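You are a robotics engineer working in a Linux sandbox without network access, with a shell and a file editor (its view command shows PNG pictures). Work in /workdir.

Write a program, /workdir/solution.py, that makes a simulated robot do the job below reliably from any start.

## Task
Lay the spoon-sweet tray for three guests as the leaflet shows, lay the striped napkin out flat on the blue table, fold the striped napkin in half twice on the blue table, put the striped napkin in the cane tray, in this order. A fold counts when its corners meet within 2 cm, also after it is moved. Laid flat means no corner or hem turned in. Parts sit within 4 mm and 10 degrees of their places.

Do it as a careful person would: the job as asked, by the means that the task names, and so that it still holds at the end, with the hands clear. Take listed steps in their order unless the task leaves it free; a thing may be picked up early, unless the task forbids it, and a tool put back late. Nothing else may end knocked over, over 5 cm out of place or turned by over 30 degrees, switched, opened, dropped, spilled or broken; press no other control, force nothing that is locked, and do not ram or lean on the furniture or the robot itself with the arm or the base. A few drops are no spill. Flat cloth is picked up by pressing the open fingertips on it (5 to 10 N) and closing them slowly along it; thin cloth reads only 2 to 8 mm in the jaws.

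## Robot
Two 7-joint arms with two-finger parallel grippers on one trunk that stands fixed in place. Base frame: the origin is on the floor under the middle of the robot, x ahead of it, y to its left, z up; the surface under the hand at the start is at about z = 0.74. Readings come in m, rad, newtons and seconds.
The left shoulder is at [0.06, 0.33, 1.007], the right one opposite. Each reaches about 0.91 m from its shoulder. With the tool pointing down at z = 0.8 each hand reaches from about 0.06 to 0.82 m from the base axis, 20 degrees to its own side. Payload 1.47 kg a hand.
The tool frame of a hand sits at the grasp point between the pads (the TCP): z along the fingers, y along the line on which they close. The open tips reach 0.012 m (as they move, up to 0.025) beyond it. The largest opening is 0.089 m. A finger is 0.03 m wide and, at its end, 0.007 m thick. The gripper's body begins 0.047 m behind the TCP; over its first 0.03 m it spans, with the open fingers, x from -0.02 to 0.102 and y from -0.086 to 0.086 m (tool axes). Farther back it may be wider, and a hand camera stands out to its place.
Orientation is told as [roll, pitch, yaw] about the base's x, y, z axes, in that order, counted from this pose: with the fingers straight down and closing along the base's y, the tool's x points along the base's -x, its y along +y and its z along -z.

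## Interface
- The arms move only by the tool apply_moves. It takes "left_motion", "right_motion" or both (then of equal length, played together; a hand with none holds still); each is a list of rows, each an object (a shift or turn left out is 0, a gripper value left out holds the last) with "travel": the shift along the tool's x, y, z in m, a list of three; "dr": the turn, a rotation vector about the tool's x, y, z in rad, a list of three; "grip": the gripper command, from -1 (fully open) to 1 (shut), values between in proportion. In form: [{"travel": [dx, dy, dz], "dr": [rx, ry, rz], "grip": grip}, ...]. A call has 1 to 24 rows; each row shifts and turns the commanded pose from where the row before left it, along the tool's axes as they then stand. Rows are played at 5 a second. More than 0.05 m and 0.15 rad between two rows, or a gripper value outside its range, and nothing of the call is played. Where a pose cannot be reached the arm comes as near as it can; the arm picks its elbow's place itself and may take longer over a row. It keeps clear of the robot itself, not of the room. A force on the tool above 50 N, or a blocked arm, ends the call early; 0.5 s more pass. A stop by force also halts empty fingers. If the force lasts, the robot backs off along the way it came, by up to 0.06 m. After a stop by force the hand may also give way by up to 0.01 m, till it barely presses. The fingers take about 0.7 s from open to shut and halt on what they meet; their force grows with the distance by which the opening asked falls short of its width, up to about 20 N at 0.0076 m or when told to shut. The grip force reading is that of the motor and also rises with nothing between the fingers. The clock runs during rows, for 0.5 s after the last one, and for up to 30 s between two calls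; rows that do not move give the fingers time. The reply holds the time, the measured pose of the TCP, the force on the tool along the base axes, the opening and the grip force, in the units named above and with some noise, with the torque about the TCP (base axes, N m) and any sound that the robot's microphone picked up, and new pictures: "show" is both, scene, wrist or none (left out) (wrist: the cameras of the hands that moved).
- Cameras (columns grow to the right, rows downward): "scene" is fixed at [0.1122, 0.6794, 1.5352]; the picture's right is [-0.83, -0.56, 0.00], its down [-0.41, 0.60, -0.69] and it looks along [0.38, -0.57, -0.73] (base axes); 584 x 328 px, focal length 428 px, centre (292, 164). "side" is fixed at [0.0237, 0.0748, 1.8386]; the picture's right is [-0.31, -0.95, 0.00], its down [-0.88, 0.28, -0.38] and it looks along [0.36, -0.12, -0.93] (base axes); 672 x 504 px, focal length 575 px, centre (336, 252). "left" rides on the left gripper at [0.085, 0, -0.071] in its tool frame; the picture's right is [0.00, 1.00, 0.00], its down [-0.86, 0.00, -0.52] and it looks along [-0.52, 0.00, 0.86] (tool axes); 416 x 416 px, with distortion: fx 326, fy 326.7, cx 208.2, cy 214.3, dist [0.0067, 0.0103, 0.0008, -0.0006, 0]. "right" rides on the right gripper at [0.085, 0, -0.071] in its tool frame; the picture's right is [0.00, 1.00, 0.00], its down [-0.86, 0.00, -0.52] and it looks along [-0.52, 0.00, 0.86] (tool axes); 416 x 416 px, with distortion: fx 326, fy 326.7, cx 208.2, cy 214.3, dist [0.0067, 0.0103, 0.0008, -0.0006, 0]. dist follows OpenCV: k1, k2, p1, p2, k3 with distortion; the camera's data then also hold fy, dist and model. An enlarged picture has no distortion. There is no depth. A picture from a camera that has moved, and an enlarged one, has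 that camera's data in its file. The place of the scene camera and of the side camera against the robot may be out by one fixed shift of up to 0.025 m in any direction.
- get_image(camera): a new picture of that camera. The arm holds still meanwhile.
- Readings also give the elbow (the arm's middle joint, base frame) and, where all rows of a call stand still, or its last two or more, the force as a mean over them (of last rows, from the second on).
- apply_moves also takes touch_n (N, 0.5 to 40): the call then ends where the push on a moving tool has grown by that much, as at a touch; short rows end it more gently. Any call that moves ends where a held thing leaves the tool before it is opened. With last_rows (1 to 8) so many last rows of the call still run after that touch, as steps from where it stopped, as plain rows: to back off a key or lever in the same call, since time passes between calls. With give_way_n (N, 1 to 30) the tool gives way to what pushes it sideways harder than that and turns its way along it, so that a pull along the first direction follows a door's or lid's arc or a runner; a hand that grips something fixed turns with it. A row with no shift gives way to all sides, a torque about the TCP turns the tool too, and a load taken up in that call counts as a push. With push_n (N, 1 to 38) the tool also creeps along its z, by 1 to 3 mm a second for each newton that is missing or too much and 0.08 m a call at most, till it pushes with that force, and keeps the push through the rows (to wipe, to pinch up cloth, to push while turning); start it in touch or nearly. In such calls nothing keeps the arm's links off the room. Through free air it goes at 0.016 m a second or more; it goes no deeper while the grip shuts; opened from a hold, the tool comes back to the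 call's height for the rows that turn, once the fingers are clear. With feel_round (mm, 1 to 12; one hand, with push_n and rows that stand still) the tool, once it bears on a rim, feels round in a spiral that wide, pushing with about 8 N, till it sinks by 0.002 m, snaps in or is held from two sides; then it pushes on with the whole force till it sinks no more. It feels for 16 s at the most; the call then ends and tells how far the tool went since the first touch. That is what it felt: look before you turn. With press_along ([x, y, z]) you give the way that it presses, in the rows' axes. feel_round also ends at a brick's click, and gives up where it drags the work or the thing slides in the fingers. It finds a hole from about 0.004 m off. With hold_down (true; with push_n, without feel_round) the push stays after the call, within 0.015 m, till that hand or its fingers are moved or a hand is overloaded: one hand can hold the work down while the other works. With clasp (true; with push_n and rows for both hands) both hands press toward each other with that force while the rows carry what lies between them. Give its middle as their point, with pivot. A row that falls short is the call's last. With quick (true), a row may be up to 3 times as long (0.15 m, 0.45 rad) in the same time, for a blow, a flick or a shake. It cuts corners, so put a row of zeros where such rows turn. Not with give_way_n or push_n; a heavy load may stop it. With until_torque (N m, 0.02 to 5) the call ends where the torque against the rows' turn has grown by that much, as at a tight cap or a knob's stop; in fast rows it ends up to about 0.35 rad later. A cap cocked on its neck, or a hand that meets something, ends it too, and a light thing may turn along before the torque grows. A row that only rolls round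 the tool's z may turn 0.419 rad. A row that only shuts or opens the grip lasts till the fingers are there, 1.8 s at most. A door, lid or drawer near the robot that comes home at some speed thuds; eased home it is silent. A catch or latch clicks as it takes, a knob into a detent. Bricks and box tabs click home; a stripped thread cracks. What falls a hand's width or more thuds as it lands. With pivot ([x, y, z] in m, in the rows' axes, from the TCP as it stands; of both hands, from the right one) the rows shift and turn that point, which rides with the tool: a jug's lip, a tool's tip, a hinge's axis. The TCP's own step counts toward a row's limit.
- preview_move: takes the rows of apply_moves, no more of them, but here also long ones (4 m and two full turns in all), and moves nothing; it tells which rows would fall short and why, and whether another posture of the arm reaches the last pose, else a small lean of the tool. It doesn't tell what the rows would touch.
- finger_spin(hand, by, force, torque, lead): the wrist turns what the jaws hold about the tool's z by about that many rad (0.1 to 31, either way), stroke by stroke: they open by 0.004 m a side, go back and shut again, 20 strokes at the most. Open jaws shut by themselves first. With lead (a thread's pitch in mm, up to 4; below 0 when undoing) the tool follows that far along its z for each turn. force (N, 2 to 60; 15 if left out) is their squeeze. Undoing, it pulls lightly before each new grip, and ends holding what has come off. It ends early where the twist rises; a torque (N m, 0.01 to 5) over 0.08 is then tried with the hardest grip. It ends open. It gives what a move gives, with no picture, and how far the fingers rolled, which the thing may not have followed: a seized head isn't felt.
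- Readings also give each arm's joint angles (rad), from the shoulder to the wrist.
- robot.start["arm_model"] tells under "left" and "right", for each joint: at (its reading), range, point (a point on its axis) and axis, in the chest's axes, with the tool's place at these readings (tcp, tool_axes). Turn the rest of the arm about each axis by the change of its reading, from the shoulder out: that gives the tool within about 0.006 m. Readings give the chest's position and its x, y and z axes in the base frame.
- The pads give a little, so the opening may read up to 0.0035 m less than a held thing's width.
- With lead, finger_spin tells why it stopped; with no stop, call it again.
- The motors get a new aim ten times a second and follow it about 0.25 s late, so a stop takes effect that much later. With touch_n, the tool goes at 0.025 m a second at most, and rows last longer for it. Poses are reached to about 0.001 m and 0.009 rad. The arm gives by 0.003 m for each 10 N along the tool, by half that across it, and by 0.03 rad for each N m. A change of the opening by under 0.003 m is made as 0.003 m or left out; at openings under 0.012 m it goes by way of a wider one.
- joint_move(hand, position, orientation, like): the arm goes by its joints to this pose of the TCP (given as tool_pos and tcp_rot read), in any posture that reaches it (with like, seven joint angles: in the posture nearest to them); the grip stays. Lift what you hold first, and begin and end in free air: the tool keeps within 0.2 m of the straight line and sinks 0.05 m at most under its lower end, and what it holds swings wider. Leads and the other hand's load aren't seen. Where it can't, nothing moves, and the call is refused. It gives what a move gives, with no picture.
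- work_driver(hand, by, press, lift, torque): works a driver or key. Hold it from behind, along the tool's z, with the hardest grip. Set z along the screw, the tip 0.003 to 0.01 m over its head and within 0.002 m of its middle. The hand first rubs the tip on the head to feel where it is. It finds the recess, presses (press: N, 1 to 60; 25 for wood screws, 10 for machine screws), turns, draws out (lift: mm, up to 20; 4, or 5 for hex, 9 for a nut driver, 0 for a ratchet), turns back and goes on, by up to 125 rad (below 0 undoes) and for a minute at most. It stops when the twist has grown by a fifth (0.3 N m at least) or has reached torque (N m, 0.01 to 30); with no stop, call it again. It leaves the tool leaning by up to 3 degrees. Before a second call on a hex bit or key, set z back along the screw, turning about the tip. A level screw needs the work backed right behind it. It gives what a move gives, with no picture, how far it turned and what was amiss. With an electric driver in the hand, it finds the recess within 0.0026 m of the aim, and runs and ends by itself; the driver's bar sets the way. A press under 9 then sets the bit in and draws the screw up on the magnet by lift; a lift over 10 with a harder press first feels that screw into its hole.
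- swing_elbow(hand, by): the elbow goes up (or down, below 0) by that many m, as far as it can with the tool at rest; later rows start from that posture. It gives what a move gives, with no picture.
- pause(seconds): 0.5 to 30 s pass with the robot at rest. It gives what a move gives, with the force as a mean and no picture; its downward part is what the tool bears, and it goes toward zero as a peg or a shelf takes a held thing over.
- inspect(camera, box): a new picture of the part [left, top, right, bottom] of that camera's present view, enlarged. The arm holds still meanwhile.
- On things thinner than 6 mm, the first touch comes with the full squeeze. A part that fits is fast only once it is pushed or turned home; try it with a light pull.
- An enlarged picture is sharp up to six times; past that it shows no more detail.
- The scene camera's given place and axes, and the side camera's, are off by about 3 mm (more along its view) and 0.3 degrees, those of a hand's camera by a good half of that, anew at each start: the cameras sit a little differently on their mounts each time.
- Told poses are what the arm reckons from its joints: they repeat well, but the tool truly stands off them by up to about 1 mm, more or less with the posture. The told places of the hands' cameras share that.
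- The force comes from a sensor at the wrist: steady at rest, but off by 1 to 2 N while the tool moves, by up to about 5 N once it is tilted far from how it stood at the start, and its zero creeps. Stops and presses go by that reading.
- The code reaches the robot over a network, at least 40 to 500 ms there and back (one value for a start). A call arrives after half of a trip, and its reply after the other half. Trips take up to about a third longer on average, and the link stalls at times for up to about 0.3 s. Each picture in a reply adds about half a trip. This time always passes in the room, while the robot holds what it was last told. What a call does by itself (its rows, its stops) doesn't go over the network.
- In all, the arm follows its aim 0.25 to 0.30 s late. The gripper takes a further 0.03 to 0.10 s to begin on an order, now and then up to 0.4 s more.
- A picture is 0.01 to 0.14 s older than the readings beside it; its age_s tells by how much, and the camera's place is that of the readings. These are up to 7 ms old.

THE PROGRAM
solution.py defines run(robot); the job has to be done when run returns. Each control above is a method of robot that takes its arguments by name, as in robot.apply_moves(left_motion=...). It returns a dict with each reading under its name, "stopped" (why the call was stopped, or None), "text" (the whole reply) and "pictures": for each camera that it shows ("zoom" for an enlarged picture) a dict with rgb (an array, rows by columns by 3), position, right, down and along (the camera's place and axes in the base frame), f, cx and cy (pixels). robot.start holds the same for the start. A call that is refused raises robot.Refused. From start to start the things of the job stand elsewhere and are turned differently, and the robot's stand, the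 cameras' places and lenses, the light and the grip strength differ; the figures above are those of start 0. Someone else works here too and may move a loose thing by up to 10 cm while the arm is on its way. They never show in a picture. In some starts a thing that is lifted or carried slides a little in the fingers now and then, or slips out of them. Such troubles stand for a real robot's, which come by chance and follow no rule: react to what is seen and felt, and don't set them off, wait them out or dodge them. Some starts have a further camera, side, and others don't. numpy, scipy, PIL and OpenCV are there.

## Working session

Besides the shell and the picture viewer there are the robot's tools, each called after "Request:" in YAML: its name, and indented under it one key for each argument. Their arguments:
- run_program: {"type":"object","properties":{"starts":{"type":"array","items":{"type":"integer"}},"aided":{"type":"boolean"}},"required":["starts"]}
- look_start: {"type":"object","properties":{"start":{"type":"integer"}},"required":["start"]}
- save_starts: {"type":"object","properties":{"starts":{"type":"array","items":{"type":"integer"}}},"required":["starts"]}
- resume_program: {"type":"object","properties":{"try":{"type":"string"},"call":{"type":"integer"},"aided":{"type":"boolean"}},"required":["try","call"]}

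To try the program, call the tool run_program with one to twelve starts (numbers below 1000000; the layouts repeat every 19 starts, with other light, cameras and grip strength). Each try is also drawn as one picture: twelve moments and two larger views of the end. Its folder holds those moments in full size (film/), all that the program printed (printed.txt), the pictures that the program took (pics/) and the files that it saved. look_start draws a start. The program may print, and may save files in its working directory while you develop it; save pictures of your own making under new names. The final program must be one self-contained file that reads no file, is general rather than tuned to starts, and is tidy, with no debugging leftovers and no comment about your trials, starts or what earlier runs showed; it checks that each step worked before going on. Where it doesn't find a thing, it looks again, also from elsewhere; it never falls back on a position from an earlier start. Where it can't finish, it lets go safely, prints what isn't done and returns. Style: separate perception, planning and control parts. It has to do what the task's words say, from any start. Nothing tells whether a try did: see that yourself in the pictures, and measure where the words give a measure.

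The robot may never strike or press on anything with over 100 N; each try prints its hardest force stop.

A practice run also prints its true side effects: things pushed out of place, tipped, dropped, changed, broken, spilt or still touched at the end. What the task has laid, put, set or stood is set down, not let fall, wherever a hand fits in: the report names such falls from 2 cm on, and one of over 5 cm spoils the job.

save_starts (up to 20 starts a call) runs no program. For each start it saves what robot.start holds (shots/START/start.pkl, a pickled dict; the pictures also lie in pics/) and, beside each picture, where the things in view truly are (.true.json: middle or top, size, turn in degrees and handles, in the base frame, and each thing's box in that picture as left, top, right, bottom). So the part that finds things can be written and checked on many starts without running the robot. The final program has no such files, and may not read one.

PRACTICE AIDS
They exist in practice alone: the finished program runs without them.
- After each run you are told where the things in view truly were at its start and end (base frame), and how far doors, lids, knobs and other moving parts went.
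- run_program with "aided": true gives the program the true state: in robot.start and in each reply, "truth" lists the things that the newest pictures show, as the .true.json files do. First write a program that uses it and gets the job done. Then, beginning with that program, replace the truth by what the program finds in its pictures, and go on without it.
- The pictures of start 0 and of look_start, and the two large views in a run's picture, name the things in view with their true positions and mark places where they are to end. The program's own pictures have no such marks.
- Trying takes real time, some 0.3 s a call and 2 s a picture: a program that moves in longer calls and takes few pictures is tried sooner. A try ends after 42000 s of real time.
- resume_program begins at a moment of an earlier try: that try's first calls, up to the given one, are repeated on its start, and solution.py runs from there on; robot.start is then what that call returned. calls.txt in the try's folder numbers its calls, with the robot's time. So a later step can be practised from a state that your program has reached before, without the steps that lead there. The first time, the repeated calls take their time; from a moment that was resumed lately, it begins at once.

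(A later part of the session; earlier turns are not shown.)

```bash
cd /workdir/dev; cat p2b_napkin.py; cat xk.py xl.py cl.py t60.py p9_run.py
```

```text
NAPKIN_SIDE = 0.27
NAPKIN = Kind("napkin", (NAPKIN_SIDE / 2, NAPKIN_SIDE / 2), 0.0, 0.002, period=np.pi / 2)
SHORTEST_SIDES = np.array([(0.264, 0.264), (0.122, 0.255), (0.12, 0.12)])
LONGEST_SIDES = np.array([(0.29, 0.29), (0.15, 0.292), (0.152, 0.158)])
DEEPEST_FLAWS = (0.0068, 0.016, 0.016)
STRIPE_FROM_HEM = {True: 0.0445, False: 0.032}
REDNESS = np.array([1.0, -1.0, 0.0])


def is_cloth(colour):
    return colour @ WARMTH > 0.3


@dataclass
class Tip:
    """A place where the napkin's outline juts out: the way it points, the angle that the outline turns by,
    and how much it looks like one of the napkin's own corners."""
    xy: np.ndarray
    outward: np.ndarray
    turn: float
    likeness: float


@dataclass
class Flaw:
    """A place on the napkin's proper outline, and how far inside of it the cloth ends."""
    xy: np.ndarray
    outward: np.ndarray
    depth: float


class Cloth:
    """The napkin as views from above show it: the patch of warm colour on the table that has the most red in it."""

    def __init__(self, views, grid, scene):
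        self.grid, self.view = grid, views[0]
        in_picture = colour_field(views, grid, 0.001, lambda colour: 1) > 0
        views = [view.without(scene.solids()) for view in views]
        warm = colour_field(views, grid, 0.001, is_cloth) * (scene.table.gap(grid.xy) < -0.002)
        self.red = colour_field(views, grid, 0.001, lambda colour: np.clip((colour @ REDNESS - 0.5) / 0.4, 0, 1))
        labels, count = ndimage.label(ndimage.binary_opening(warm > 0.5, iterations=2))
        reds = ndimage.sum_labels(self.red, labels, np.arange(1, count + 2))
        self.mask = ndimage.binary_fill_holes(labels == reds.argmax() + 1)
        self.share = self.mask.sum() * (grid.cell / NAPKIN_SIDE) ** 2
        self.found = self.share > 0.08
        self.whole = self.found and in_picture[ndimage.binary_dilation(self.mask, iterations=3)].all()
        self.inside = (ndimage.distance_transform_edt(self.mask) - ndimage.distance_transform_edt(~self.mask)) * grid.cell
        if self.found:
            self.centre = grid.xy[self.mask].mean(0)
            self.outline = grid.xy[self.mask & ~ndimage.binary_erosion(self.mask)]

    def box(self):
        return box_round(self.outline)

    def corners(self):
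        """The outline's four outermost points, counterclockwise."""
        ways = heading(self.box().yaw + (np.arange(4) + 0.5) * np.pi / 2)
        return self.outline[(self.outline @ ways).argmax(0)]

    def tips(self):
        """The places that stay outermost over a wide range of directions, counterclockwise."""
        ways = heading(np.arange(120) * np.pi / 60)
        outermost, tips = self.outline[(self.outline @ ways).argmax(0)], []
        close = np.linalg.norm(outermost[:, None] - outermost, axis=-1) < 0.008
        while close.sum(1).max() >= 8:
            group = close[close.sum(1).argmax()].copy()
            outward = unit(ways[:, group].sum(1))
            xy = self.outline[(self.outline @ outward).argmax()]
            tips.append(Tip(xy, outward, group.sum() * np.pi / 60, self.corner_likeness(xy)))
            close[group] = close[:, group] = False
        return sorted(tips, key=lambda tip: bearing(tip.outward))

    def corner_likeness(self, xy):
        """How well two hems at a right angle, with the first stripe at its proper distance, fit at a point."""
        spots = xy + patch((-0.002, 0, 0.002), (-0.002, 0, 0.002))
        angles, short, best = np.arange(0, 2 * np.pi, 0.06), np.linspace(0.003, 0.024, 6), 0.0
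        cloth, red = self.mask.astype(np.float32), self.red
        for red_hem, mirror in itertools.product((True, False), (1, -1)):
            stripe = STRIPE_FROM_HEM[red_hem]
            long = np.linspace(0.003, stripe + 0.005, 10)
            tests = [(1 - cloth, patch(short - 0.004, (-0.003, -0.007))), (1 - cloth, patch((-0.003, -0.007), long - 0.004)),
                     (cloth, patch(short, 0.002)), (cloth, patch(0.002, long)),
                     (cloth - red, patch(short[:4], np.linspace(0.008, stripe - 0.01, 4))),
                     (red, patch(short[:4], (stripe - 0.003, stripe + 0.003))),
                     (0.3 + 0.7 * red if red_hem else 1 - red, patch(short, 0.0015))]
            axes = np.stack([heading(angles).T, mirror * heading(angles + np.pi / 2).T], 1)
            shares = [self.grid.read(layer, spots[:, None, None] + points @ axes).mean(-1) for layer, points in tests]
            best = max(best, np.prod(shares, 0).max())
        return best

    def frame(self):
        """The points where straight lines along the four sides meet."""
        corners, lines = self.corners(), []
        for a, b in zip(corners, np.roll(corners, -1, 0)):
            along, across = ((self.outline - a) @ turn2(bearing(b - a))).T
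            on_side = (np.abs(along - dist(a, b) / 2) < 0.43 * dist(a, b) + 0.002) & (np.abs(across) < 0.05)
            along, across = np.append(along[on_side], (0, 1e-3 + dist(a, b))), np.append(across[on_side], (0, 0))
            slope, offset = 0.0, np.median(across)
            for _ in range(6):
                slope, offset = np.polyfit(along, across, 1, w=1 / np.hypot(1, (across - slope * along - offset) / 0.002))
            normal = turn2(bearing(b - a)) @ (-slope, 1)
            lines.append((*normal, normal @ a + offset))
        pairs = [np.array([lines[k - 1], lines[k]]) for k in range(4)]
        return np.array([np.linalg.lstsq(pair[:, :2], pair[:, 2], rcond=None)[0] for pair in pairs])

    def flaw(self):
        """The place where the napkin falls shortest of its frame."""
        frame = self.frame()
        spots = np.vstack(np.linspace(frame, np.roll(frame, 1, 0), 40))
        worst = spots[self.grid.read(self.inside, spots).argmin()]
        ranges = np.linalg.norm(self.outline - worst, axis=1)
        near = self.outline[ranges < 1.15 * ranges.min() + 1e-4].mean(0)
        return Flaw(worst, unit(unit(worst - near) + unit(worst - self.centre)), -self.grid.read(self.inside, worst))

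    def diagonal(self, about):
        """The way of the diagonal that runs nearest to a given way."""
        return about + wrap(self.box().yaw + np.pi / 4 - about, np.pi / 2)

    def has_size(self, folds, slack=0.0):
        """Whether the sides are as long as those of the napkin folded so many times."""
        framed, outer = (np.sort(np.linalg.norm(four - np.roll(four, 1, 0), axis=1)) for four in (self.frame(), self.corners()))
        return ((framed > SHORTEST_SIDES[folds].repeat(2) - slack).all()
                and (np.maximum(framed, outer) < LONGEST_SIDES[folds].repeat(2) + slack).all())

    def lies_folded(self, folds, slack=0.0):
        """Whether the outline is that of the napkin folded so many times, with no corner or hem turned in."""
        return self.has_size(folds, slack) and self.flaw().depth < DEEPEST_FLAWS[folds] + slack

    def same_as(self, other):
        return other is not None and np.abs(other.grid.read(other.inside, self.outline)).mean() < 0.004

    def agrees_with(self, view, scene):
        """Whether a closer view still shows the napkin's edge where it was."""
        colour, seen = view.without(scene.solids()).sample(lifted(self.grid.xy, 0.001))
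        band = seen & (np.abs(np.abs(self.inside) - 0.012) < 0.005) & (scene.table.gap(self.grid.xy) < -0.005)
        return band.sum() < 300 or (is_cloth(colour) == self.mask)[band].mean() > (0.85 if self.share > 0.9 else 0.72)


def edge_error(view, table, near):
    """How much farther out than it is thought to be a view shows the table's edge round a point of it."""
    grid = Grid.around(near, 0.16, 0.001)
    top = ndimage.binary_opening(colour_field([view], grid, 0.0, is_table) > 0.5, iterations=2)
    gap = table.gap(grid.xy)
    outermost = np.where(top & (gap < 0.015), gap, -1.0).max(0)
    found = outermost[(outermost > -0.012) & (table.gap(grid.xy[-1]) < -0.02)]
    return float(np.median(found)) if len(found) > 30 else 0.0


def stripes_in(view, scene):
    """The smallest rectangle round the napkin's stripes near the cane tray, or None if none lie in that tray."""
    grid = Grid.around(scene.basket.xy, 0.16, 0.001)
    view = view.without([solid for solid in scene.solids() if solid is not scene.basket])
    red = grid.xy[ndimage.binary_opening(colour_field([view], grid, 0.01, lambda colour: colour @ REDNESS > 1.0) > 0.5, iterations=2)]
    if (scene.basket.gap(red) < -0.01).sum() > 200:
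        return box_round(red)


def lies_stowed(stripes, basket):
    return (stripes is not None and basket.gap(stripes.corners()).max() < 0.0
            and 0.028 < min(stripes.kind.half) and abs(max(stripes.kind.half) - NAPKIN_SIDE / 4) < 0.011)
LIMIT = 58 * 60
TRAY_TOO = True
_view = NapkinFolder.view
def _timed_view(self):
    if _time.time() - _T0 > LIMIT: raise Trouble('time')
    return _view(self)
NapkinFolder.view = _timed_view
_lay = NapkinFolder.lay_in_basket
def _lay2(self):
    _lay(self); self.find_basket(); show(self, 'laid')
NapkinFolder.lay_in_basket = _lay2
def run(robot):
    OPT.update(rounds=90, again=True)
    B = Bench(robot); B.survey()
    if TRAY_TOO:
        try: TrayLayer(B).lay()
        except Trouble as t: note('TROUBLE', t)
    note('TRAY DONE', robot.n, 'edge', near_edge(B.scene.table, -0.2)); robot.tag = 'cloth'
    try: NapkinFolder(B).tidy_away()
    except Trouble as t: note('TROUBLE', t)
    for hand in HANDS: B.park(hand)
def restore(robot, name):
    import os, pickle
    B = Bench(robot); B.arms.rest(); f = '/workdir/dev/state_%s.pk' % name
    if os.path.exists(f):
        st = pickle.load(open(f, 'rb')); B.scene.napkin = st.pop('napkin')
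        for k, v in st.items():
            kind = {'table': None, 'tray': TRAY, 'block': BLOCK, 'basket': BASKET, 'leaflet': LEAFLET}[k]
            setattr(B.scene, k, Thing(kind or Kind('table', v[2], 0, 0), v[0], v[1]))
    else:
        B.survey(); pickle.dump(dict({k: (t.xy, t.yaw, t.kind.half) for k in ('table', 'tray', 'block', 'basket', 'leaflet') for t in [getattr(B.scene, k)]}, napkin=B.scene.napkin), open(f, 'wb'))
    return B
def corners(robot): return np.array([t for t in robot.truth if t['name'] == 'striped napkin'][0]['own_corners'])
def _truth(self, tag):
    r = self.arms.robot; A = self.arms
    tips = np.array([A.pose(h).p + TIP_LENGTH * A.pose(h).R[:, 2] for h in HANDS])
    r.get_image(camera='right')
    t = [t for t in r.truth or [] if t['name'] == 'striped napkin']
    note('STAGE', tag, r.n, str(dict(tips=np.round(tips, 4).tolist(), C=t[0]['own_corners'] if t else None, w=[A.opening(h) for h in HANDS])))
def show(F, tag):
    r = F.arms.robot; r.get_image(camera='right'); p = F.arms.pose('right')
    t = [t for t in r.truth or [] if t['name'] == 'striped napkin']
    if not t: return note('SNAP', tag, r.n, 'unseen')
    C = np.array(t[0]['own_corners']); w = F.arms.opening('right'); D = (C - p.p) @ p.R - (0, w / 2, tip_length(w))
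    note('SNAP', tag, r.n, '|'.join('%4.0f %4.0f %4.0f' % tuple(-1000 * d[::-1]) for d in D), 'E%.0f' % (1000 * max(dist(u, v) for u in C for v in C)), 'w%.1f' % (1000 * w))
_trace, _fold0, _wuf = NapkinFolder.trace, NapkinFolder.fold, NapkinFolder.work_upper_finger
def _fold(self, cloth, folds):
    self.folding = True
    try: _fold0(self, cloth, folds)
    finally: self.folding = False
def _tr(self, carry, lines, speed=0.15):
    if getattr(self, 'folding', 0):
        note('LANDING', {7: "edge", 9: "slot"}.get(len(carry.down), 'table'))
        _trace(self, carry, carry.up, speed); _truth(self, 'H')
        if 0: pass
        else: _trace(self, carry, carry.down, speed)
    else: _trace(self, carry, lines, speed)
def _w(self, opening, rows):
    _wuf(self, opening, rows)
    if not opening: show(self, 'shut')
NapkinFolder.fold, NapkinFolder.trace, NapkinFolder.work_upper_finger = _fold, _tr, _w
# compact cloth log: cl.py 'run*'
import sys,glob,re
for d in sorted(glob.glob('/workdir/runs/'+sys.argv[1]),key=lambda s:int(s.split('start')[-1])):
    out=[]; on=False; opt={}
    for l in open(d+'/log.txt'):
        w=l.split()
        if l.startswith('TRAY DONE'): on=True
        if l.startswith('TROUBLE'): out.append('!'+l[8:50].strip())
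        if not on: continue
        if l.startswith('OPT'): opt=dict(x.split('=') for x in w[1:])
        if l.startswith('SNAP view'):
            s=float(w[4]); m=re.search(r'box \[ ?(\d+) +(\d+)\] d (-?\d+)(?: T ([\d.]+) \[(.*?)\])?',l); D=sorted(map(int,m[5].split(','))) if m[5] else [0]*6
            x='d'+m[3] if s>0.85 else 'e%d[%s,%s]d%s'%(D[1],m[1],m[2],m[3]) if D[1]<50 and D[2]>220 else 'E%d[%s,%s]d%s'%(D[5],m[1],m[2],m[3]) if D[5]<90 else ''
            out.append('| #%s %d%s'%(w[2],round(s*100),x))
        elif l.startswith('WIPE'): out.append('WIPE%s'%opt.get('wipe',''))
        elif l.startswith('TURN'): out.append('TURN%.0f%s'%(57.3*float(w[2]),'' if float(w[3])>0 else 'no'))
        elif l.startswith('FLIP'): out.append('FLIP')
        elif l.startswith('TUG'): out.append('HI' if re.search(r'h0\.3',l) else 'tug')
        elif l.startswith('FOLD'): out.append('FOLD(%s)'%'/'.join('%.0f'%(1000*float(opt[k])) for k in ('clamp','ridge') if k in opt))
        elif l.startswith('STOW'): out.append('STOW')
        elif l.startswith('PINCH'):
            m=re.search(r'opening=([\d.]+), push=(\d+), cover=([\d.]+), inset=([\d.]+), turn=([\d.]+)',l)
            k={('0.038','6'):'',('0.038','3'):'L',('0.038','4'):'A',('0.05','10'):'F',('0.044','3'):'I',('0.038','5'):'',('0.038','8'):'',('0.05','7'):'F',('0.06','8'):''}.get((m[1],m[2]),'%s/%s:'%(m[1][3:],m[2]))
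            out.append(k+'/'.join(x[1:] for x in w[1:3] if x[0] in 'lr'))
        elif l.startswith('SETBACK'): out.append('x'+w[-2][:4]+w[-1][:4])
        elif l.startswith('ALL'): out.append('DONE')
        elif l.startswith('TRACE'): out.append('t:'+w[1])
        elif l.startswith('Traceback'): out.append('CRASH')
    print(d.split('start')[-1],' '.join(out)); print()
# fold stages: corners relative to the held line (along, ahead, down) in mm: before, hanging, landed.  t60.py 'run*' 1|2
import sys,re,glob,ast,numpy as np
F=int(sys.argv[2]); P=lambda s:[float(x) for x in re.findall(r'-?\d+\.\d+',s)]
def rel(C,mid,yaw,z=0.74):
    b=np.array([np.cos(yaw),np.sin(yaw)]); a=np.array([-b[1],b[0]])
    return np.c_[(C[:,:2]-mid[:2])@a,(C[:,:2]-mid[:2])@b,z-C[:,2]]*1000
def sc(C):
    D=sorted(np.linalg.norm(p-q) for i,p in enumerate(C) for q in C[:i]); return 'E%.0f'%(1000*D[-1]) if F==2 else 'e%.0f %.0f'%(1000*D[0],1000*D[1])
def row(t,R,order,tail=''): print('   %s'%t,*['%4.0f %4.0f %3.0f|'%tuple(r) for r in R[order]],tail)
for d in sorted(glob.glob('/workdir/runs/'+sys.argv[1])):
    on=False; C0=None
    for l in open(d+'/log.txt'):
        m=re.match(r'  #\d+ pic right look<view.*?(\[\[.*\]\])',l)
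        if m:
            C0=np.array(ast.literal_eval(m[1]))
            if on==2: row('R',rel(C0,np.array(L1[:2]),L1[2]),order,sc(C0)+' '+l.split()[0])
            on=False
        if l.startswith('FOLD'):
            v=P(l); L0,L1=v[:5],v[5:10]; on=(L0[3]<0.2)==(F==2); pre=C0
        if on and l.startswith('PINCH'): pin=l.split()[1:3]
        if on and l.startswith('LANDING'):
            R0=rel(pre,np.array(L0[:2]),L0[2]); order=np.lexsort((R0[:,0]*(F==1)-R0[:,2]*(F==2),R0[:,1]>0)); print(d[-3:],*pin,l.split()[1]); row('0',R0,order)
        if on and l.startswith('STAGE'):
            x=ast.literal_eval(l.split(None,3)[3]); on=2
            if x['C'] is None: continue
            T=np.array(x['tips']); C=np.array(x['C']); a=(T[0]-T[1])[:2]; mid=T.mean(0)
            row(l[6],rel(C,mid,np.arctan2(-a[0],a[1]),mid[2]),order,sc(C))


def run(robot):
    bench, steps = Bench(robot), ["the tray is not laid", "the napkin is not laid flat, folded and stowed"]
    try:
        bench.survey()
        TrayLayer(bench).lay()
        steps.pop(0)
        NapkinFolder(bench).tidy_away()
    except (Trouble, robot.Refused) as trouble:
        print(f"Not done: {', and '.join(steps)} ({trouble}).")
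    finally:
        bench.stand_down()
```

```bash
cd /workdir/dev; python3 cl.py '066*'; grep -h 'SNAP laid\|SNAP shut' ../runs/066*/log.txt | cut -c1-130
```

```text
292 | #322 33 tug 2.0 | #333 37 L5.2/5.2 | #352 41 A2.3/2.3 | #369 65 2.0/2.0 | #387 103d7 WIPE | #395 103d6 FOLD() 37/7:2.0/2.0 | #414 53e10[140,281]d3 TURN90 | #424 53e11[142,281]d4 FOLD() 44/8:4.1 44/8:3.5/9.3 44/8:3.5/3.5 | #449 27E27[146,147]d8 TURN-33 | #459 24E27[143,144]d8 STOW DONE F10.4 | #517 39 L5.2/2.0 | #536 42 A2.0/9.3 | #553 55 2.0/2.0 | #571 102d12 WIPE | #579 102d13 FLIP 2.0/2.0 | #597 62 2.0/2.0 | #614 104d11 WIPE | #622 104d4 FOLD() 37/7:2.0/2.0 | #642 53e15[140,283]d5 TURN90 | #652 53e16[142,283]d6 FOLD() 44/8:4.3 44/8:4.3/2.0 44/8:4.3/2.0 44/8:4.3/2.0 | #681 34 L2.0/0.0 xmissit !time

293 | #326 34 tug 2.3 | #337 43 2.1/2.3 | #354 80 6.7/2.1 | #373 100d24 WIPE | #381 100d23 FLIP 2.1/2.7 | #398 61 3.2/4.0 | #416 61 L8.8/5.3 | #437 62 A8.8/2.3 | #454 94d16 2.1/2.3 | #471 96d6 2.1/2.1 t:short t:short | #499 74 L2.3/2.1 | #518 96d11 4.0/2.1 | #535 98d13 WIPE | #543 97d13 FLIP 2.1/2.1 | #559 59 4.0/4.8 | #577 63 L8.8/2.7 | #596 58 A3.2/2.1 | #613 97d21 WIPE | #621 98d11 2.1/2.1 | #638 103d11 WIPE | #646 102d6 FOLD() 37/7:2.1/2.1 | #663 53e10[141,279]d5 TURN90 | #672 52e11[142,277]d5 FOLD() 44/8:2.3 44/8:2.3/2.1 44/8:2.3/2.1 44/8:2.3/1.7 | #701 30 L3.2/2.1 !time

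294 | #522 33 tug 3.5 | #533 35 L2.0/2.3 | #557 67 2.3/2.3 | #576 94d11 2.9/2.3 | #595 96d10 3.2/2.3 | #614 92d10 TURN-89 | #623 83 2.0/2.9 | #642 101d12 WIPE | #652 101d5 2.0/2.3 | #671 101d13 WIPE | #679 102d7 FOLD() 37/7:2.0/2.0 | #698 53e13[140,285]d3 TURN90 | #708 53e12[140,283]d4 FOLD() 44/8:4.1 44/8:3.5/2.9 | #733 28E19[145,151]d13 TURN-23 | #744 24E22[144,152]d13 TURN-0 | #753 26E21[146,152]d21 STOW DONE F10.4 | #785 41 L6.7/2.0 | #803 46 A2.3/2.3 | #820 88d19 2.3/4.3 | #838 92d13 9.3/2.0 | #857 100d14 WIPE | #869 101d12 WIPE | #877 101d7 2.3/2.0 !time

295 | #384 34 tug 2.4 | #395 36 L1.8/2.8 | #415 44 3.8/2.1 | #433 53 2.4/2.1 | #450 88d15 TURN-88 | #459 79 2.8/2.1 | #478 101d10 WIPE | #486 100d6 2.1/2.4 | #505 101d5 2.8/2.1 | #522 102d11 WIPE | #530 102d12 FLIP 2.1/2.1 | #546 63 2.8/2.4 | #563 69 2.1/3.5 | #580 72 L3.2/3.8 | #597 71 A3.5/2.4 | #614 72 HI 1.8 | #626 47 I2.1/8.4 | #646 63 2.4/2.1 | #664 90d7 2.1/2.1 | #682 96d22 2.1/1.0 | #699 49 L4.9/2.4 | #718 57 2.4/2.1 | #737 95d21 WIPE | #745 78 2.8/2.4 | #762 100d23 WIPE | #770 99d23 FLIP 2.4/4.9 | #786 62 2.4/2.1 !time

296 | #431 37 tug 2.2 | #442 43 tug L1.4 | #453 35 HI A2.2 | #465 63 2.2/2.5 | #485 80 2.5/2.2 | #503 100d5 2.5/2.5 | #522 105d3 FOLD() 37/7:2.2/2.2 | #541 54e10[141,284]d5 TURN90 | #552 54e9[142,283]d5 FOLD() 44/8:5.0 44/8:4.7/3.6 | #572 28E12[144,146]d6 TURN-21 | #581 24E20[144,149]d6 TURN-2 | #590 25E17[145,148]d16 STOW DONE F4.0 | #649 20E77[119,153]d19 HI L3.2 | #663 34 2.5/4.0 | #682 39 L2.2/4.3 | #705 45 A3.2/2.5 | #724 84 2.5/2.5 | #742 91d15 4.3/2.2 | #761 88d8 TURN-92 | #770 70 2.2/2.9 !time

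297 | #550 35 tug 2.8 | #561 45 1.9/3.7 | #578 86d9 1.9/1.9 | #596 104d6 FOLD() 37/7:1.9/1.9 | #615 53e8[141,281]d4 TURN90 | #625 53e7[141,281]d4 FOLD() 44/8:4.0 44/8:4.0/2.8 | #644 28E11[143,145]d6 TURN-20 | #654 23E13[142,144]d6 STOW DONE F6.5 | #714 20E65[127,148]d17 HI L1.9 | #726 40 1.9/1.9 | #745 69 1.9/1.9 | #762 102d13 WIPE | #770 102d5 2.5/2.5 | #787 104d13 WIPE | #796 104d14 FLIP 1.9/2.5 | #812 63 2.5/9.6 | #832 73 2.5/1.9 | #849 103d13 WIPE | #857 103d8 WIPE | #865 104d7 WIPE | #873 104d6 FOLD() 37/7:3.1/1.9 | #892 53e16[141,281]d6 TURN90 | #901 53e15[142,282]d8 FOLD() 44/8:3.1 44/8:3.1/4.3 !time

298 | #318 33 tug 2.8 | #329 34 tug L2.0 | #342 34 A2.5/2.5 | #360 69 3.6/2.0 | #379 104d5 FOLD() 37/7:2.0/2.0 | #400 53e11[142,281]d6 TURN90 | #409 53e11[139,281]d4 FOLD() 44/8:2.8 44/8:2.8/3.1 | #430 28E18[147,148]d11 TURN-20 | #439 24E18[144,150]d13 STOW DONE F11.2 | #471 45e11[139,280]d10 L3.6/6.4 | #493 29 A4.8/2.0 | #513 49 5.9/1.1 | #532 48 L6.7/8.7 | #551 51 A5.6/4.8 | #570 50 HI 2.0 | #582 40 HI I2.0 | #594 39 HI F6.7 | #606 38 L5.6/1.7 | #626 46 3.6/2.5 | #645 50 L5.9/4.8 !time

299 | #932 35 tug 2.3 | #943 40 L7.4/3.1 | #961 57 2.3/2.7 | #978 92d15 2.3/2.0 | #997 96d7 2.3/2.0 | #1016 92d8 3.1/2.3 | #1034 85 2.0/2.0 | #1051 101d10 WIPE | #1059 101d11 2.0/2.0 | #1077 97d7 3.5/2.3 | #1095 92d9 2.0/2.3 | #1112 103d13 WIPE | #1120 102d11 FLIP 2.3/2.3 | #1137 62 2.3/2.0 | #1154 71 4.7/3.5 | #1171 72 L3.5/3.9 | #1188 71 A2.0/3.9 !time

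300 | #370 33 tug 2.0 | #381 46 2.0/2.0 | #398 84 2.0/2.0 | #417 100d6 2.3/2.3 | #434 105d2 FOLD() 37/7:2.0/4.8 | #451 54e8[141,282]d4 TURN76 | #461 53e8[141,279]d4 FOLD() 44/8:4.4 44/8:4.4/2.9 | #481 28E12[142,146]d4 TURN-19 | #490 24E15[144,144]d6 STOW DONE F10.8 | #522 44 L3.6/3.6 | #542 48 A8.1/8.8 | #561 48 HI 2.3 | #573 37 I1.6/2.0 | #590 50 3.6/2.9 | #607 88d11 2.0/2.3 | #626 102d10 WIPE | #636 84 TURN-89 | #645 71 L2.0/2.3 | #664 102d4 FOLD() 37/7:2.0/2.0 | #681 53e10[141,283]d5 TURN76 | #690 53e10[140,282]d4 FOLD() 44/8:3.6 44/8:3.6/2.9 | #709 27E18[142,146]d5 TURN-17 | #718 24E24[142,144]d6 STOW DONE F6.0 !time

301 | #422 34 tug 2.4 | #433 45 2.0/8.8 | #453 74 2.0/1.6 | #472 102d4 FOLD() 37/7:2.0/2.0 | #492 53e8[140,282]d5 TURN90 | #501 53e8[141,282]d6 FOLD() 44/8:2.4 44/8:2.4/0.0 44/8:2.4/0.0 44/8:2.4/0.0 xmissit | #528 39 L2.0/2.4 | #545 30 A2.0/6.8 | #563 39 2.0/3.2 | #581 40 L2.4/6.0 | #598 41 A2.0/4.0 | #615 42 HI 2.8 | #627 38 I8.8/1.6 | #647 37 F7.2/2.0 | #667 37 L2.4/1.6 | #690 36 HI A2.4 | #702 44 2.0/2.0 | #719 78 2.0/2.0 | #736 95d13 2.0/2.0 !time

302 | #519 34 tug 2.1 | #530 33 tug L6.3 | #543 29 HI A2.3 | #555 43 2.3/3.6 | #573 88d3 2.3/2.3 | #590 104d5 FOLD() 37/7:2.1/2.1 | #611 54e9[141,283]d6 TURN90 | #624 53e8[141,282]d5 FOLD() 44/8:3.6 44/8:3.2/3.2 | #646 28E10[143,147]d7 TURN-20 | #656 24E13[145,146]d8 STOW DONE F6.7 | #715 16E19[102,143]d9 HI L2.7 | #728 39 2.1/2.3 | #746 64 2.1/2.3 | #764 99d29 WIPE | #772 100d17 2.3/2.3 | #791 97d9 2.1/2.1 | #810 104d9 WIPE | #818 104d3 FOLD() 37/7:2.1/2.1 | #839 53e9[143,283]d4 TURN90 | #849 53e9[141,282]d4 FOLD() 44/8:3.2 44/8:3.2/2.7 !time

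309 | #406 34 tug 4.3 | #417 37 L2.0/8.5 | #438 38 A1.6/2.0 | #455 70 TURN-90 | #467 62 2.0/5.6 | #485 96d6 2.0/2.0 | #503 102d4 FOLD() 37/7:2.0/2.0 | #525 53e9[140,281]d8 TURN90 | #534 52e10[140,280]d9 FOLD() 44/8:2.9 44/8:2.9/8.8 44/8:2.9/8.8 44/8:2.9/8.8 | #564 29 TURN-23 | #574 28 | #576 29 TURN0 xtabledge | #586 31 tug L6.5 | #597 30 HI A2.0 | #609 42 5.9/2.0 | #628 56 10.1/6.5 | #648 91d6 2.0/2.0 | #666 103d3 FOLD() 37/7:2.0/2.0 | #687 53e10[140,285]d7 TURN90 | #696 53e10[140,284]d7 FOLD() 44/8:2.3 44/8:2.3/0.7 44/8:2.3/2.3 44/8:2.3/0.0 xmissit | #723 44e11[138,258]d8 L2.3/2.0 !time

SNAP shut 464   16    2  -11|   8    1   15|  27    2    9|  23    3    3 E27 w3.2
SNAP laid 474 -186  -17  120|-183    6  124|-181   -9  129|-182   -7  120 E24 w88.7
SNAP shut 758   32    3   -6|  15    1   -2|  19    0    3|  21    1    8 E18 w3.5
SNAP laid 768 -215  -46   14|-222  -42   19|-221  -43   23|-219  -43   28 E15 w88.7
SNAP shut 595   31    2    2|  31    2   -0|  20    1   -1|  24    1    6 E11 w3.6
SNAP laid 605 -208  -57   46|-200  -52   40|-213  -50   45|-208  -53   50 E14 w88.9
SNAP shut 659   19    1   -5|  21    1    4|  24    2    7|  25    3    1 E13 w3.7
SNAP laid 669 -198  -45   86|-196  -43   91|-194  -43   94|-191  -40   88 E9 w88.3
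SNAP shut 444   13    0   -2|  19    0   13|  28    3    2|  25    3   -7 E21 w3.6
SNAP laid 454 -188  -18  115|-182  -11  125|-185  -21  125|-187  -24  114 E17 w88.5
SNAP shut 495   33    2    1|  22    1   -4|  32    1    3|  31    2    8 E15 w3.6
SNAP laid 505 -197  -56   75|-203  -59   72|-200  -59   77|-198  -56   81 E11 w88.4
SNAP shut 723   29    3    4|  27    2   15|  30    1    6|   8    1   -2 E25 w3.6
SNAP laid 733 -196  -51   74|-191  -49   82|-196  -56   78|-205  -39   69 E22 w88.8
SNAP shut 661   25    1   -4|  27    2    1|  33    2    0|  32    3   -7 E10 w3.6
SNAP laid 671 -195  -47   92|-188  -44   94|-185  -47   96|-190  -47   88 E11 w88.8
```

```bash
cd /workdir/dev; cat p5_tray.py
```

```text
SPIRAL = sorted(patch(np.arange(-3, 4) * 0.0015, np.arange(-1, 2) * 0.0016), key=lambda step: np.hypot(step[0], 0.9 * step[1]))
PROBES = [(step, 0.0) for count in (5, 9, 13) for step in SPIRAL[:count]]
FORK_STIFFNESS = 4000
FORK_PROBES = [(step, turn) for count in (5, 9, 13) for turn in (0.0, 0.2, -0.2) for step in SPIRAL[:count]]


@dataclass
class Hold:
    """A part in the jaws: where its foot and its outline are in the tool's frame."""
    part: Thing
    plan: Transfer
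    grasp: Pose
    foot: np.ndarray
    outline: np.ndarray


class TrayLayer:
    """Sets the jar, the glasses, the dishes and the forks into the serving tray."""

    def __init__(self, bench):
        self.bench, self.arms, self.scene = bench, bench.arms, bench.scene

    def lay(self):
        for _ in range(3):
            for seat in SEATS:
                if seat not in self.scene.seated:
                    persist(f"a {seat[0].name} is not in its pocket", self.seat_part, *seat, attempts=10)
            if self.all_seated():
                break
        else:
            raise Trouble("not all parts stay in their pockets")
        for slot in self.fork_order():
            persist("a fork is not in the rack", self.stand_fork, slot)

    def all_seated(self):
        """Looks down on the tray from two sides. A part that neither view shows in its pocket is searched for anew."""
        bench, scene = self.bench, self.scene
        hand = max(HANDS, key=lambda hand: (hand in bench.calibrated, -dist(scene.tray.xy, SHOULDER[hand][:2])))
        bench.take_turn(hand)
        doubted = list(scene.seated)
        for turn in (0.0, 0.9, -0.9):
            bench.travel(hand, overview_pose(hand, scene.tray.xy, 0.33, turn), MAX_OPENING)
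            view = bench.look(hand)
            scene.refresh(view, scene.tray)
            for seat in list(doubted):
                found = fit([view], scene.seat(*seat))
                note('CHECK', seat[0].name, (found.xy - scene.seat(*seat).xy) * 1000, found.score)
                if found.score > 0.72 and dist(found.xy, scene.seat(*seat).xy) < 0.005:
                    doubted.remove(seat)
            if not doubted:
                return True
        scene.seated = [seat for seat in scene.seated if seat not in doubted]
        bench.survey()
        return False

    def fork_order(self):
        """The rack's slots, beginning farthest from the camera, so that no fork hides the next slot."""
        scene = self.scene
        plan = plan_transfer(scene.block_fork(SLOTS[1]), scene.rack_fork(SLOTS[1]), scene.solids())
        return sorted(SLOTS, key=lambda slot: -scene.rack_fork(slot).xy @ heading(plan.place.yaw))

    def seat_part(self, kind, place):
        scene = self.scene
        for part in [part for part in scene.loose if part.kind in STOOD_UP]:
            self.stand_up(part)
        parts = [part for part in scene.loose if part.kind is kind]
        if not parts:
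            self.bench.survey()
            raise Setback("it is not to be seen")
        part = min(parts, key=lambda part: (part.lift == 0, dist(part.xy, scene.tray.xy)))
        hold = self.pick(part, lambda: part, lambda: scene.seat(kind, place))
        scene.loose.remove(part)
        self.put(hold, lambda: scene.seat(kind, place))
        self.bench.let_go(hold.plan.hand, GRIPS[kind.name].opening(GRIPS[kind.name].room_after))
        found = scene.seat(kind, place)
        seen = scene.refresh(self.bench.look(hold.plan.hand), found)
        note('SEATED', kind.name, (found.xy - scene.seat(kind, place).xy) * 1000, seen)
        if seen and (dist(found.xy, scene.seat(kind, place).xy) > 0.004 or kind is DISH and found.score < 0.65):
            scene.loose.append(found)
            raise Setback("it does not sit in it")
        scene.seated.append((kind, place))

    def stand_fork(self, slot):
        scene = self.scene
        if not scene.forks_in_block:
            raise Trouble("a fork is not in the rack: none is left in the block")
        source = min(scene.forks_in_block, key=lambda slot: (slot == SLOTS[1], scene.block_fork(slot).xy[0]))
        hold = self.pick(scene.block, lambda: scene.block_fork(source), lambda: scene.rack_fork(slot))
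        scene.forks_in_block.remove(source)
        self.put(hold, lambda: scene.rack_fork(slot))
        self.rock_fork(hold, scene.rack_fork(slot))
        scene.forks_in_rack.append(slot)

    def rock_fork(self, hold, fork):
        """Lets go of a fork and nudges its handle until the slot stops it, which turns the tines square.
        Then nudges it back a little past upright, where it rests against the slot's side."""
        arms, hand, opening = self.arms, hold.plan.hand, GRIPS["fork"].opening(GRIPS["fork"].room_after)
        middle = grasp_pose(fork, self.held_over(hold, fork, 0.0).yaw, hold.plan.tilt)
        across = unit(middle.R[:2, 1])

        def push(shift):
            arms.play({hand: arms.rows({hand: [middle.moved(across * shift)]}, 0.02)[hand] + [STILL] * 3})
            return arms.force(hand)[:2] @ across

        arms.set_opening([hand], opening, rows=4)
        push(0.0)
        free = push(0.006)
        for shift in np.arange(0.011, 0.02, 0.0008):
            resistance = free - push(shift)
            if resistance > 1.5:
                break
        else:
            self.bench.let_go(hand, opening)
            raise Trouble("a fork does not stand in the rack")
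        back = (arms.pose(hand).xy - middle.xy) @ across - resistance / FORK_STIFFNESS - opening - 0.0005
        push(back + 0.001)
        arms.settle(hand, middle.moved(across * back))
        note('ROCK', 1000 * (back + opening + 0.0005), resistance, 1000 * (arms.pose(hand).xy - middle.xy) @ across)
        push(back + 0.0065)
        self.bench.let_go(hand, opening)

    def stand_up(self, part):
        """Lays a fallen part down where there is room round it, grips it aslant, and turns it onto its foot."""
        arms, bench, scene, grip = self.arms, self.bench, self.scene, GRIPS[part.kind.name]
        hand, place = righting_place(part, scene)
        note('RIGHT', hand, place.xy, place.yaw)
        for other in [other for other in scene.loose if other is not part and other.kind not in STOOD_UP]:
            if part.gap(other.corners()).min() < 0.03 and plan_transfer(part, place, scene.solids()).cost > 20:
                self.move(other, Thing(other.kind, bare_spot(other.xy, 0.08, scene)))
                hand, place = righting_place(part, scene)
        self.move(part, place)
        bench.take_turn(hand)
        astride, opening = grasp_pose(part, place.yaw + np.pi, 0.0), grip.opening(0.012)
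        bench.travel(hand, astride.moved(up=HOVER), opening)
        arms.go(hand, astride.moved(up=0.04))
        if arms.go(hand, astride, touch_n=8) != "done":
            arms.go(hand, astride.moved(up=HOVER))
            bench.survey()
            raise Setback("the fingers met something")
        top_ahead = self.widens_ahead(hand, place.yaw) if part.kind is FALLEN_GLASS else np.cos(part.yaw - place.yaw) > 0
        aslant, upright = righting_poses(part, place.yaw, top_ahead)
        arms.go(hand, aslant, speed=0.06, opening=opening)
        arms.set_opening([hand], 0.03, rows=6)
        note('ASLANT', top_ahead, arms.opening(hand))
        if arms.opening(hand) > 0.035:
            arms.go(hand, aslant.at_height(0.07), upright.moved(up=0.03), speed=0.06)
            arms.go(hand, upright.moved(up=-0.015), speed=0.01, touch_n=3)
        bench.let_go(hand, opening)
        scene.loose[scene.loose.index(part)] = Thing(STOOD_UP[part.kind], upright.xy)

    def widens_ahead(self, hand, way):
        """Feels at two places whether a glass between the fingers grows wider along a way, toward its mouth."""
        arms, pose, widths = self.arms, self.arms.pose(hand), []
        for along in (-0.011, 0.011):
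            arms.go(hand, pose.moved(along * heading(way)), speed=0.06)
            arms.set_opening([hand], 0.03, rows=6)
            widths.append(arms.opening(hand))
            arms.set_opening([hand], 0.058, rows=3)
        note('WIDTHS', np.array(widths) * 1000)
        return widths[1] > widths[0]

    def move(self, part, goal):
        """Takes a loose part to another place on the table."""
        hold = self.pick(part, lambda: part, lambda: goal)
        self.scene.loose.remove(part)
        pose = self.held_over(hold, goal, 0.0)
        self.set_down(hold, pose, 0.0)
        part.xy, part.yaw, part.lift = goal.xy, part.yaw + pose.yaw - hold.grasp.yaw, 0.0
        self.scene.loose.append(part)

    def hover_over(self, mark, part, goal):
        """Plans a part's transfer and brings the open hand over it, again if a close look shows things moved."""
        bench, scene = self.bench, self.scene
        grip = GRIPS[part().kind.name]
        for _ in range(4):
            plan = plan_transfer(part(), goal(), scene.solids())
            note('PLAN', part().kind.name, plan)
            planned = [thing.xy for thing in scene.standing()]
            bench.take_turn(plan.hand)
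            bench.calibrate(plan.hand, scene.tray)
            bench.travel(plan.hand, plan.pick.moved(up=HOVER), grip.opening(grip.room_before))
            view = bench.look(plan.hand)
            if not scene.refresh(view, mark):
                bench.survey()
                raise Setback("it is not where it was")
            for thing in scene.loose:
                if thing is not mark and dist(thing.xy, mark.xy) < 0.15 and view.sees(thing.corners()) > 0.8:
                    scene.refresh(view, thing)
            if max(dist(xy, thing.xy) for xy, thing in zip(planned, scene.standing())) < 0.012:
                return plan
        raise Setback("it is never found where it was last seen")

    def pick(self, mark, part, goal):
        """Grips a part, whose place follows from the `mark`; `part` and `goal` tell where they are now."""
        arms, plan = self.arms, self.hover_over(mark, part, goal)
        part, hand = part(), plan.hand
        grip = GRIPS[part.kind.name]
        yaw = plan.pick.yaw + (wrap(part.yaw - plan.pick.yaw, np.pi) if part.kind.period else 0)
        grasp = grasp_pose(part, yaw, plan.tilt)
        above = grasp.moved(up=part.kind.height - grip.tips_at + 0.006)
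        arms.go(hand, above)
        arms.settle(hand, above, tolerance=0.001)
        if arms.go(hand, grasp, touch_n=8) != "done":
            arms.go(hand, grasp.moved(up=HOVER))
            raise Setback("the fingers met something")
        arms.settle(hand, grasp)
        arms.set_opening([hand], max(grip.width - 0.009, 0), rows=5)
        if not grip.holds(arms.opening(hand)):
            self.bench.let_go(hand, grip.opening(grip.room_before))
            raise Setback("the jaws missed it")
        grasp = arms.pose(hand)
        return Hold(part, plan, grasp, (lifted(part.xy, part.lift) - grasp.p) @ grasp.R * [1, 0, 1],
                    (part.corners() - grasp.p) @ grasp.R)

    def in_hand(self, hold):
        """The held part as it stands now."""
        pose = self.arms.pose(hold.plan.hand)
        foot = pose.p + pose.R @ hold.foot
        return Thing(hold.part.kind, foot[:2], pose.yaw, foot[2] - TABLE_Z)

    def check_hold(self, hold):
        """Gives up a part that has left the jaws, and sets one back that has slid far in them."""
        hand = hold.plan.hand
        if not GRIPS[hold.part.kind.name].holds(self.arms.opening(hand)):
            self.arms.rest()
            if self.arms.squeeze(hand) > 4:
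                self.put_back(hold)
            self.bench.survey()
            raise Setback("it slipped in the fingers")

    def held_over(self, hold, goal, height, offset=(0.0, 0.0), turn=0.0):
        """The pose that holds a part's foot at a height over its goal, offset along the tool's level axes and turned."""
        yaw = hold.plan.place.yaw + (wrap(goal.yaw - hold.plan.place.yaw, np.pi) if goal.kind.period else 0)
        pose = Pose([0, 0, 0], yaw + turn, heading(yaw + turn) * hold.plan.tilt)
        return pose.at(lifted(goal.xy + turn2(yaw) @ offset, height) - pose.R @ hold.foot)

    def sight_tines(self, hold):
        """Holds a fork over the bare table to see where its foot is, since it turns easily between the pads."""
        hand, pose = hold.plan.hand, self.arms.pose(hold.plan.hand)
        sight = pose.R @ (hold.foot - CAMERA_AT)
        to_table = pose.R @ hold.foot - 0.13 * sight / sight[2]
        spot = bare_spot(pose.xy + to_table[:2], 0.06, self.scene)
        for ahead in (0.0, 0.025, -0.025):
            self.bench.travel(hand, pose.at(lifted(spot + (ahead, 0.0), 0) - to_table), load=hold.outline)
            self.check_hold(hold)
            foot = fork_foot(self.bench.look(hand), hold.foot)
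            if foot is not None:
                hold.foot = foot * (1, 0.4, 1)
                break
        note('TINES', hold.foot * 1000)

    def aim(self, hold, goal, rim):
        """Holds a part over its goal as a close look shows it; looks from higher up if the tray is not there."""
        bench, scene, hand = self.bench, self.scene, hold.plan.hand
        if hold.part.kind is FORK:
            self.sight_tines(hold)
        for rise in (0.13, 0.2, None):
            bench.travel(hand, self.held_over(hold, goal(), rim + 0.06), load=hold.outline)
            self.check_hold(hold)
            landmark = scene.rack() if goal().kind is FORK else Thing(POCKET[goal().kind.name], goal().xy)
            if scene.align_tray(bench.look(hand), landmark, self.in_hand(hold)) or not rise:
                return
            bench.travel(hand, self.held_over(hold, goal(), rim + rise), load=hold.outline)
            scene.refresh(bench.look(hand), scene.tray, [self.in_hand(hold)], least_shift=0.008)

    def probe(self, hold, start, lowest):
        """Lowers a part from a pose until it touches. Gives its foot's height then, or None without a touch."""
        arms, hand = self.arms, hold.plan.hand
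        touched = arms.go(hand, start, touch_n=5) != "done"
        if not touched:
            arms.settle(hand, start, hold.foot)
            down = lowest - self.in_hand(hold).lift
            touched = arms.go(hand, arms.pose(hand).moved(up=down), speed=0.007, touch_n=3) != "done"
        return self.in_hand(hold).lift if touched else None

    def put(self, hold, goal):
        """Carries a part to its goal and lowers it, at places round about while it meets the rim.
        A part may have slid in the jaws, so a step between two touches tells the floor as well as its height does."""
        arms, hand = self.arms, hold.plan.hand
        rim, floor = RACK_TOP if hold.part.kind is FORK else CORK_TOP, goal().lift
        arms.go(hand, arms.pose(hand).moved(up=0.045), speed=0.08)
        self.check_hold(hold)
        pattern = FORK_PROBES if hold.part.kind is FORK else PROBES
        probes, touches, clear = list(pattern), [], rim + 0.012
        for count in range(len(pattern)):
            offset, turn = probe = probes.pop(0)
            if not touches or not offset.any() and (hold.part.kind is FORK or count == 5):
                self.aim(hold, goal, rim)
            depth = self.probe(hold, self.held_over(hold, goal(), clear, offset, turn), floor - 0.005)
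            note('DOWN', hold.part.kind.name, count, offset * 1000, turn, depth or 0.0)
            self.check_hold(hold)
            if depth is None or depth > rim + 0.018:
                arms.go(hand, arms.pose(hand).moved(up=0.03), speed=0.05)
                probes, touches = list(pattern), []
                continue
            if depth < 0.4 * rim + 0.6 * floor or any((rim - floor) / 2 < other - depth < rim - floor + 0.003 for other, _ in touches):
                return
            if hold.part.kind is FORK and len(touches) > 1 and all(abs(other - depth) < 0.0015 for other, _ in touches[:2]):
                hold.foot[2], depth, touches = hold.foot[2] + depth - rim, rim, [(rim, probe)]
            lower = [spot for other, spot in touches if depth - other > (rim - floor) / 2]
            probes = lower[:1] + probes
            touches = [(depth, probe)] + ([] if lower else touches)
            clear = depth + 0.004 + (rim - floor) * (depth < floor + 0.018)
            arms.go(hand, arms.pose(hand).moved(up=clear - depth), speed=0.05)
        self.put_back(hold)
        self.bench.survey()
        raise Setback("it does not go in")

    def set_down(self, hold, pose, lift):
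        """Lowers a part by touch onto ground of a height, from over a pose, and lets go of it."""
        hand, grip = hold.plan.hand, GRIPS[hold.part.kind.name]
        self.arms.go(hand, self.arms.pose(hand).moved(up=0.04), speed=0.08)
        self.bench.travel(hand, pose.moved(up=0.06), load=hold.outline + (0, 0, 0.04))
        if self.arms.squeeze(hand) < 4:
            self.bench.survey()
            raise Setback("it slipped out of the fingers")
        self.probe(hold, pose.moved(up=0.03), lift - 0.005)
        self.bench.let_go(hand, grip.opening(grip.room_after))

    def put_back(self, hold):
        """Sets a part down where it was taken from."""
        part = hold.part
        self.set_down(hold, hold.grasp, part.lift)
        if part.kind is FORK:
            self.scene.forks_in_block.insert(0, min(SLOTS, key=lambda slot: dist(self.scene.block.outward(slot), part.xy)))
```

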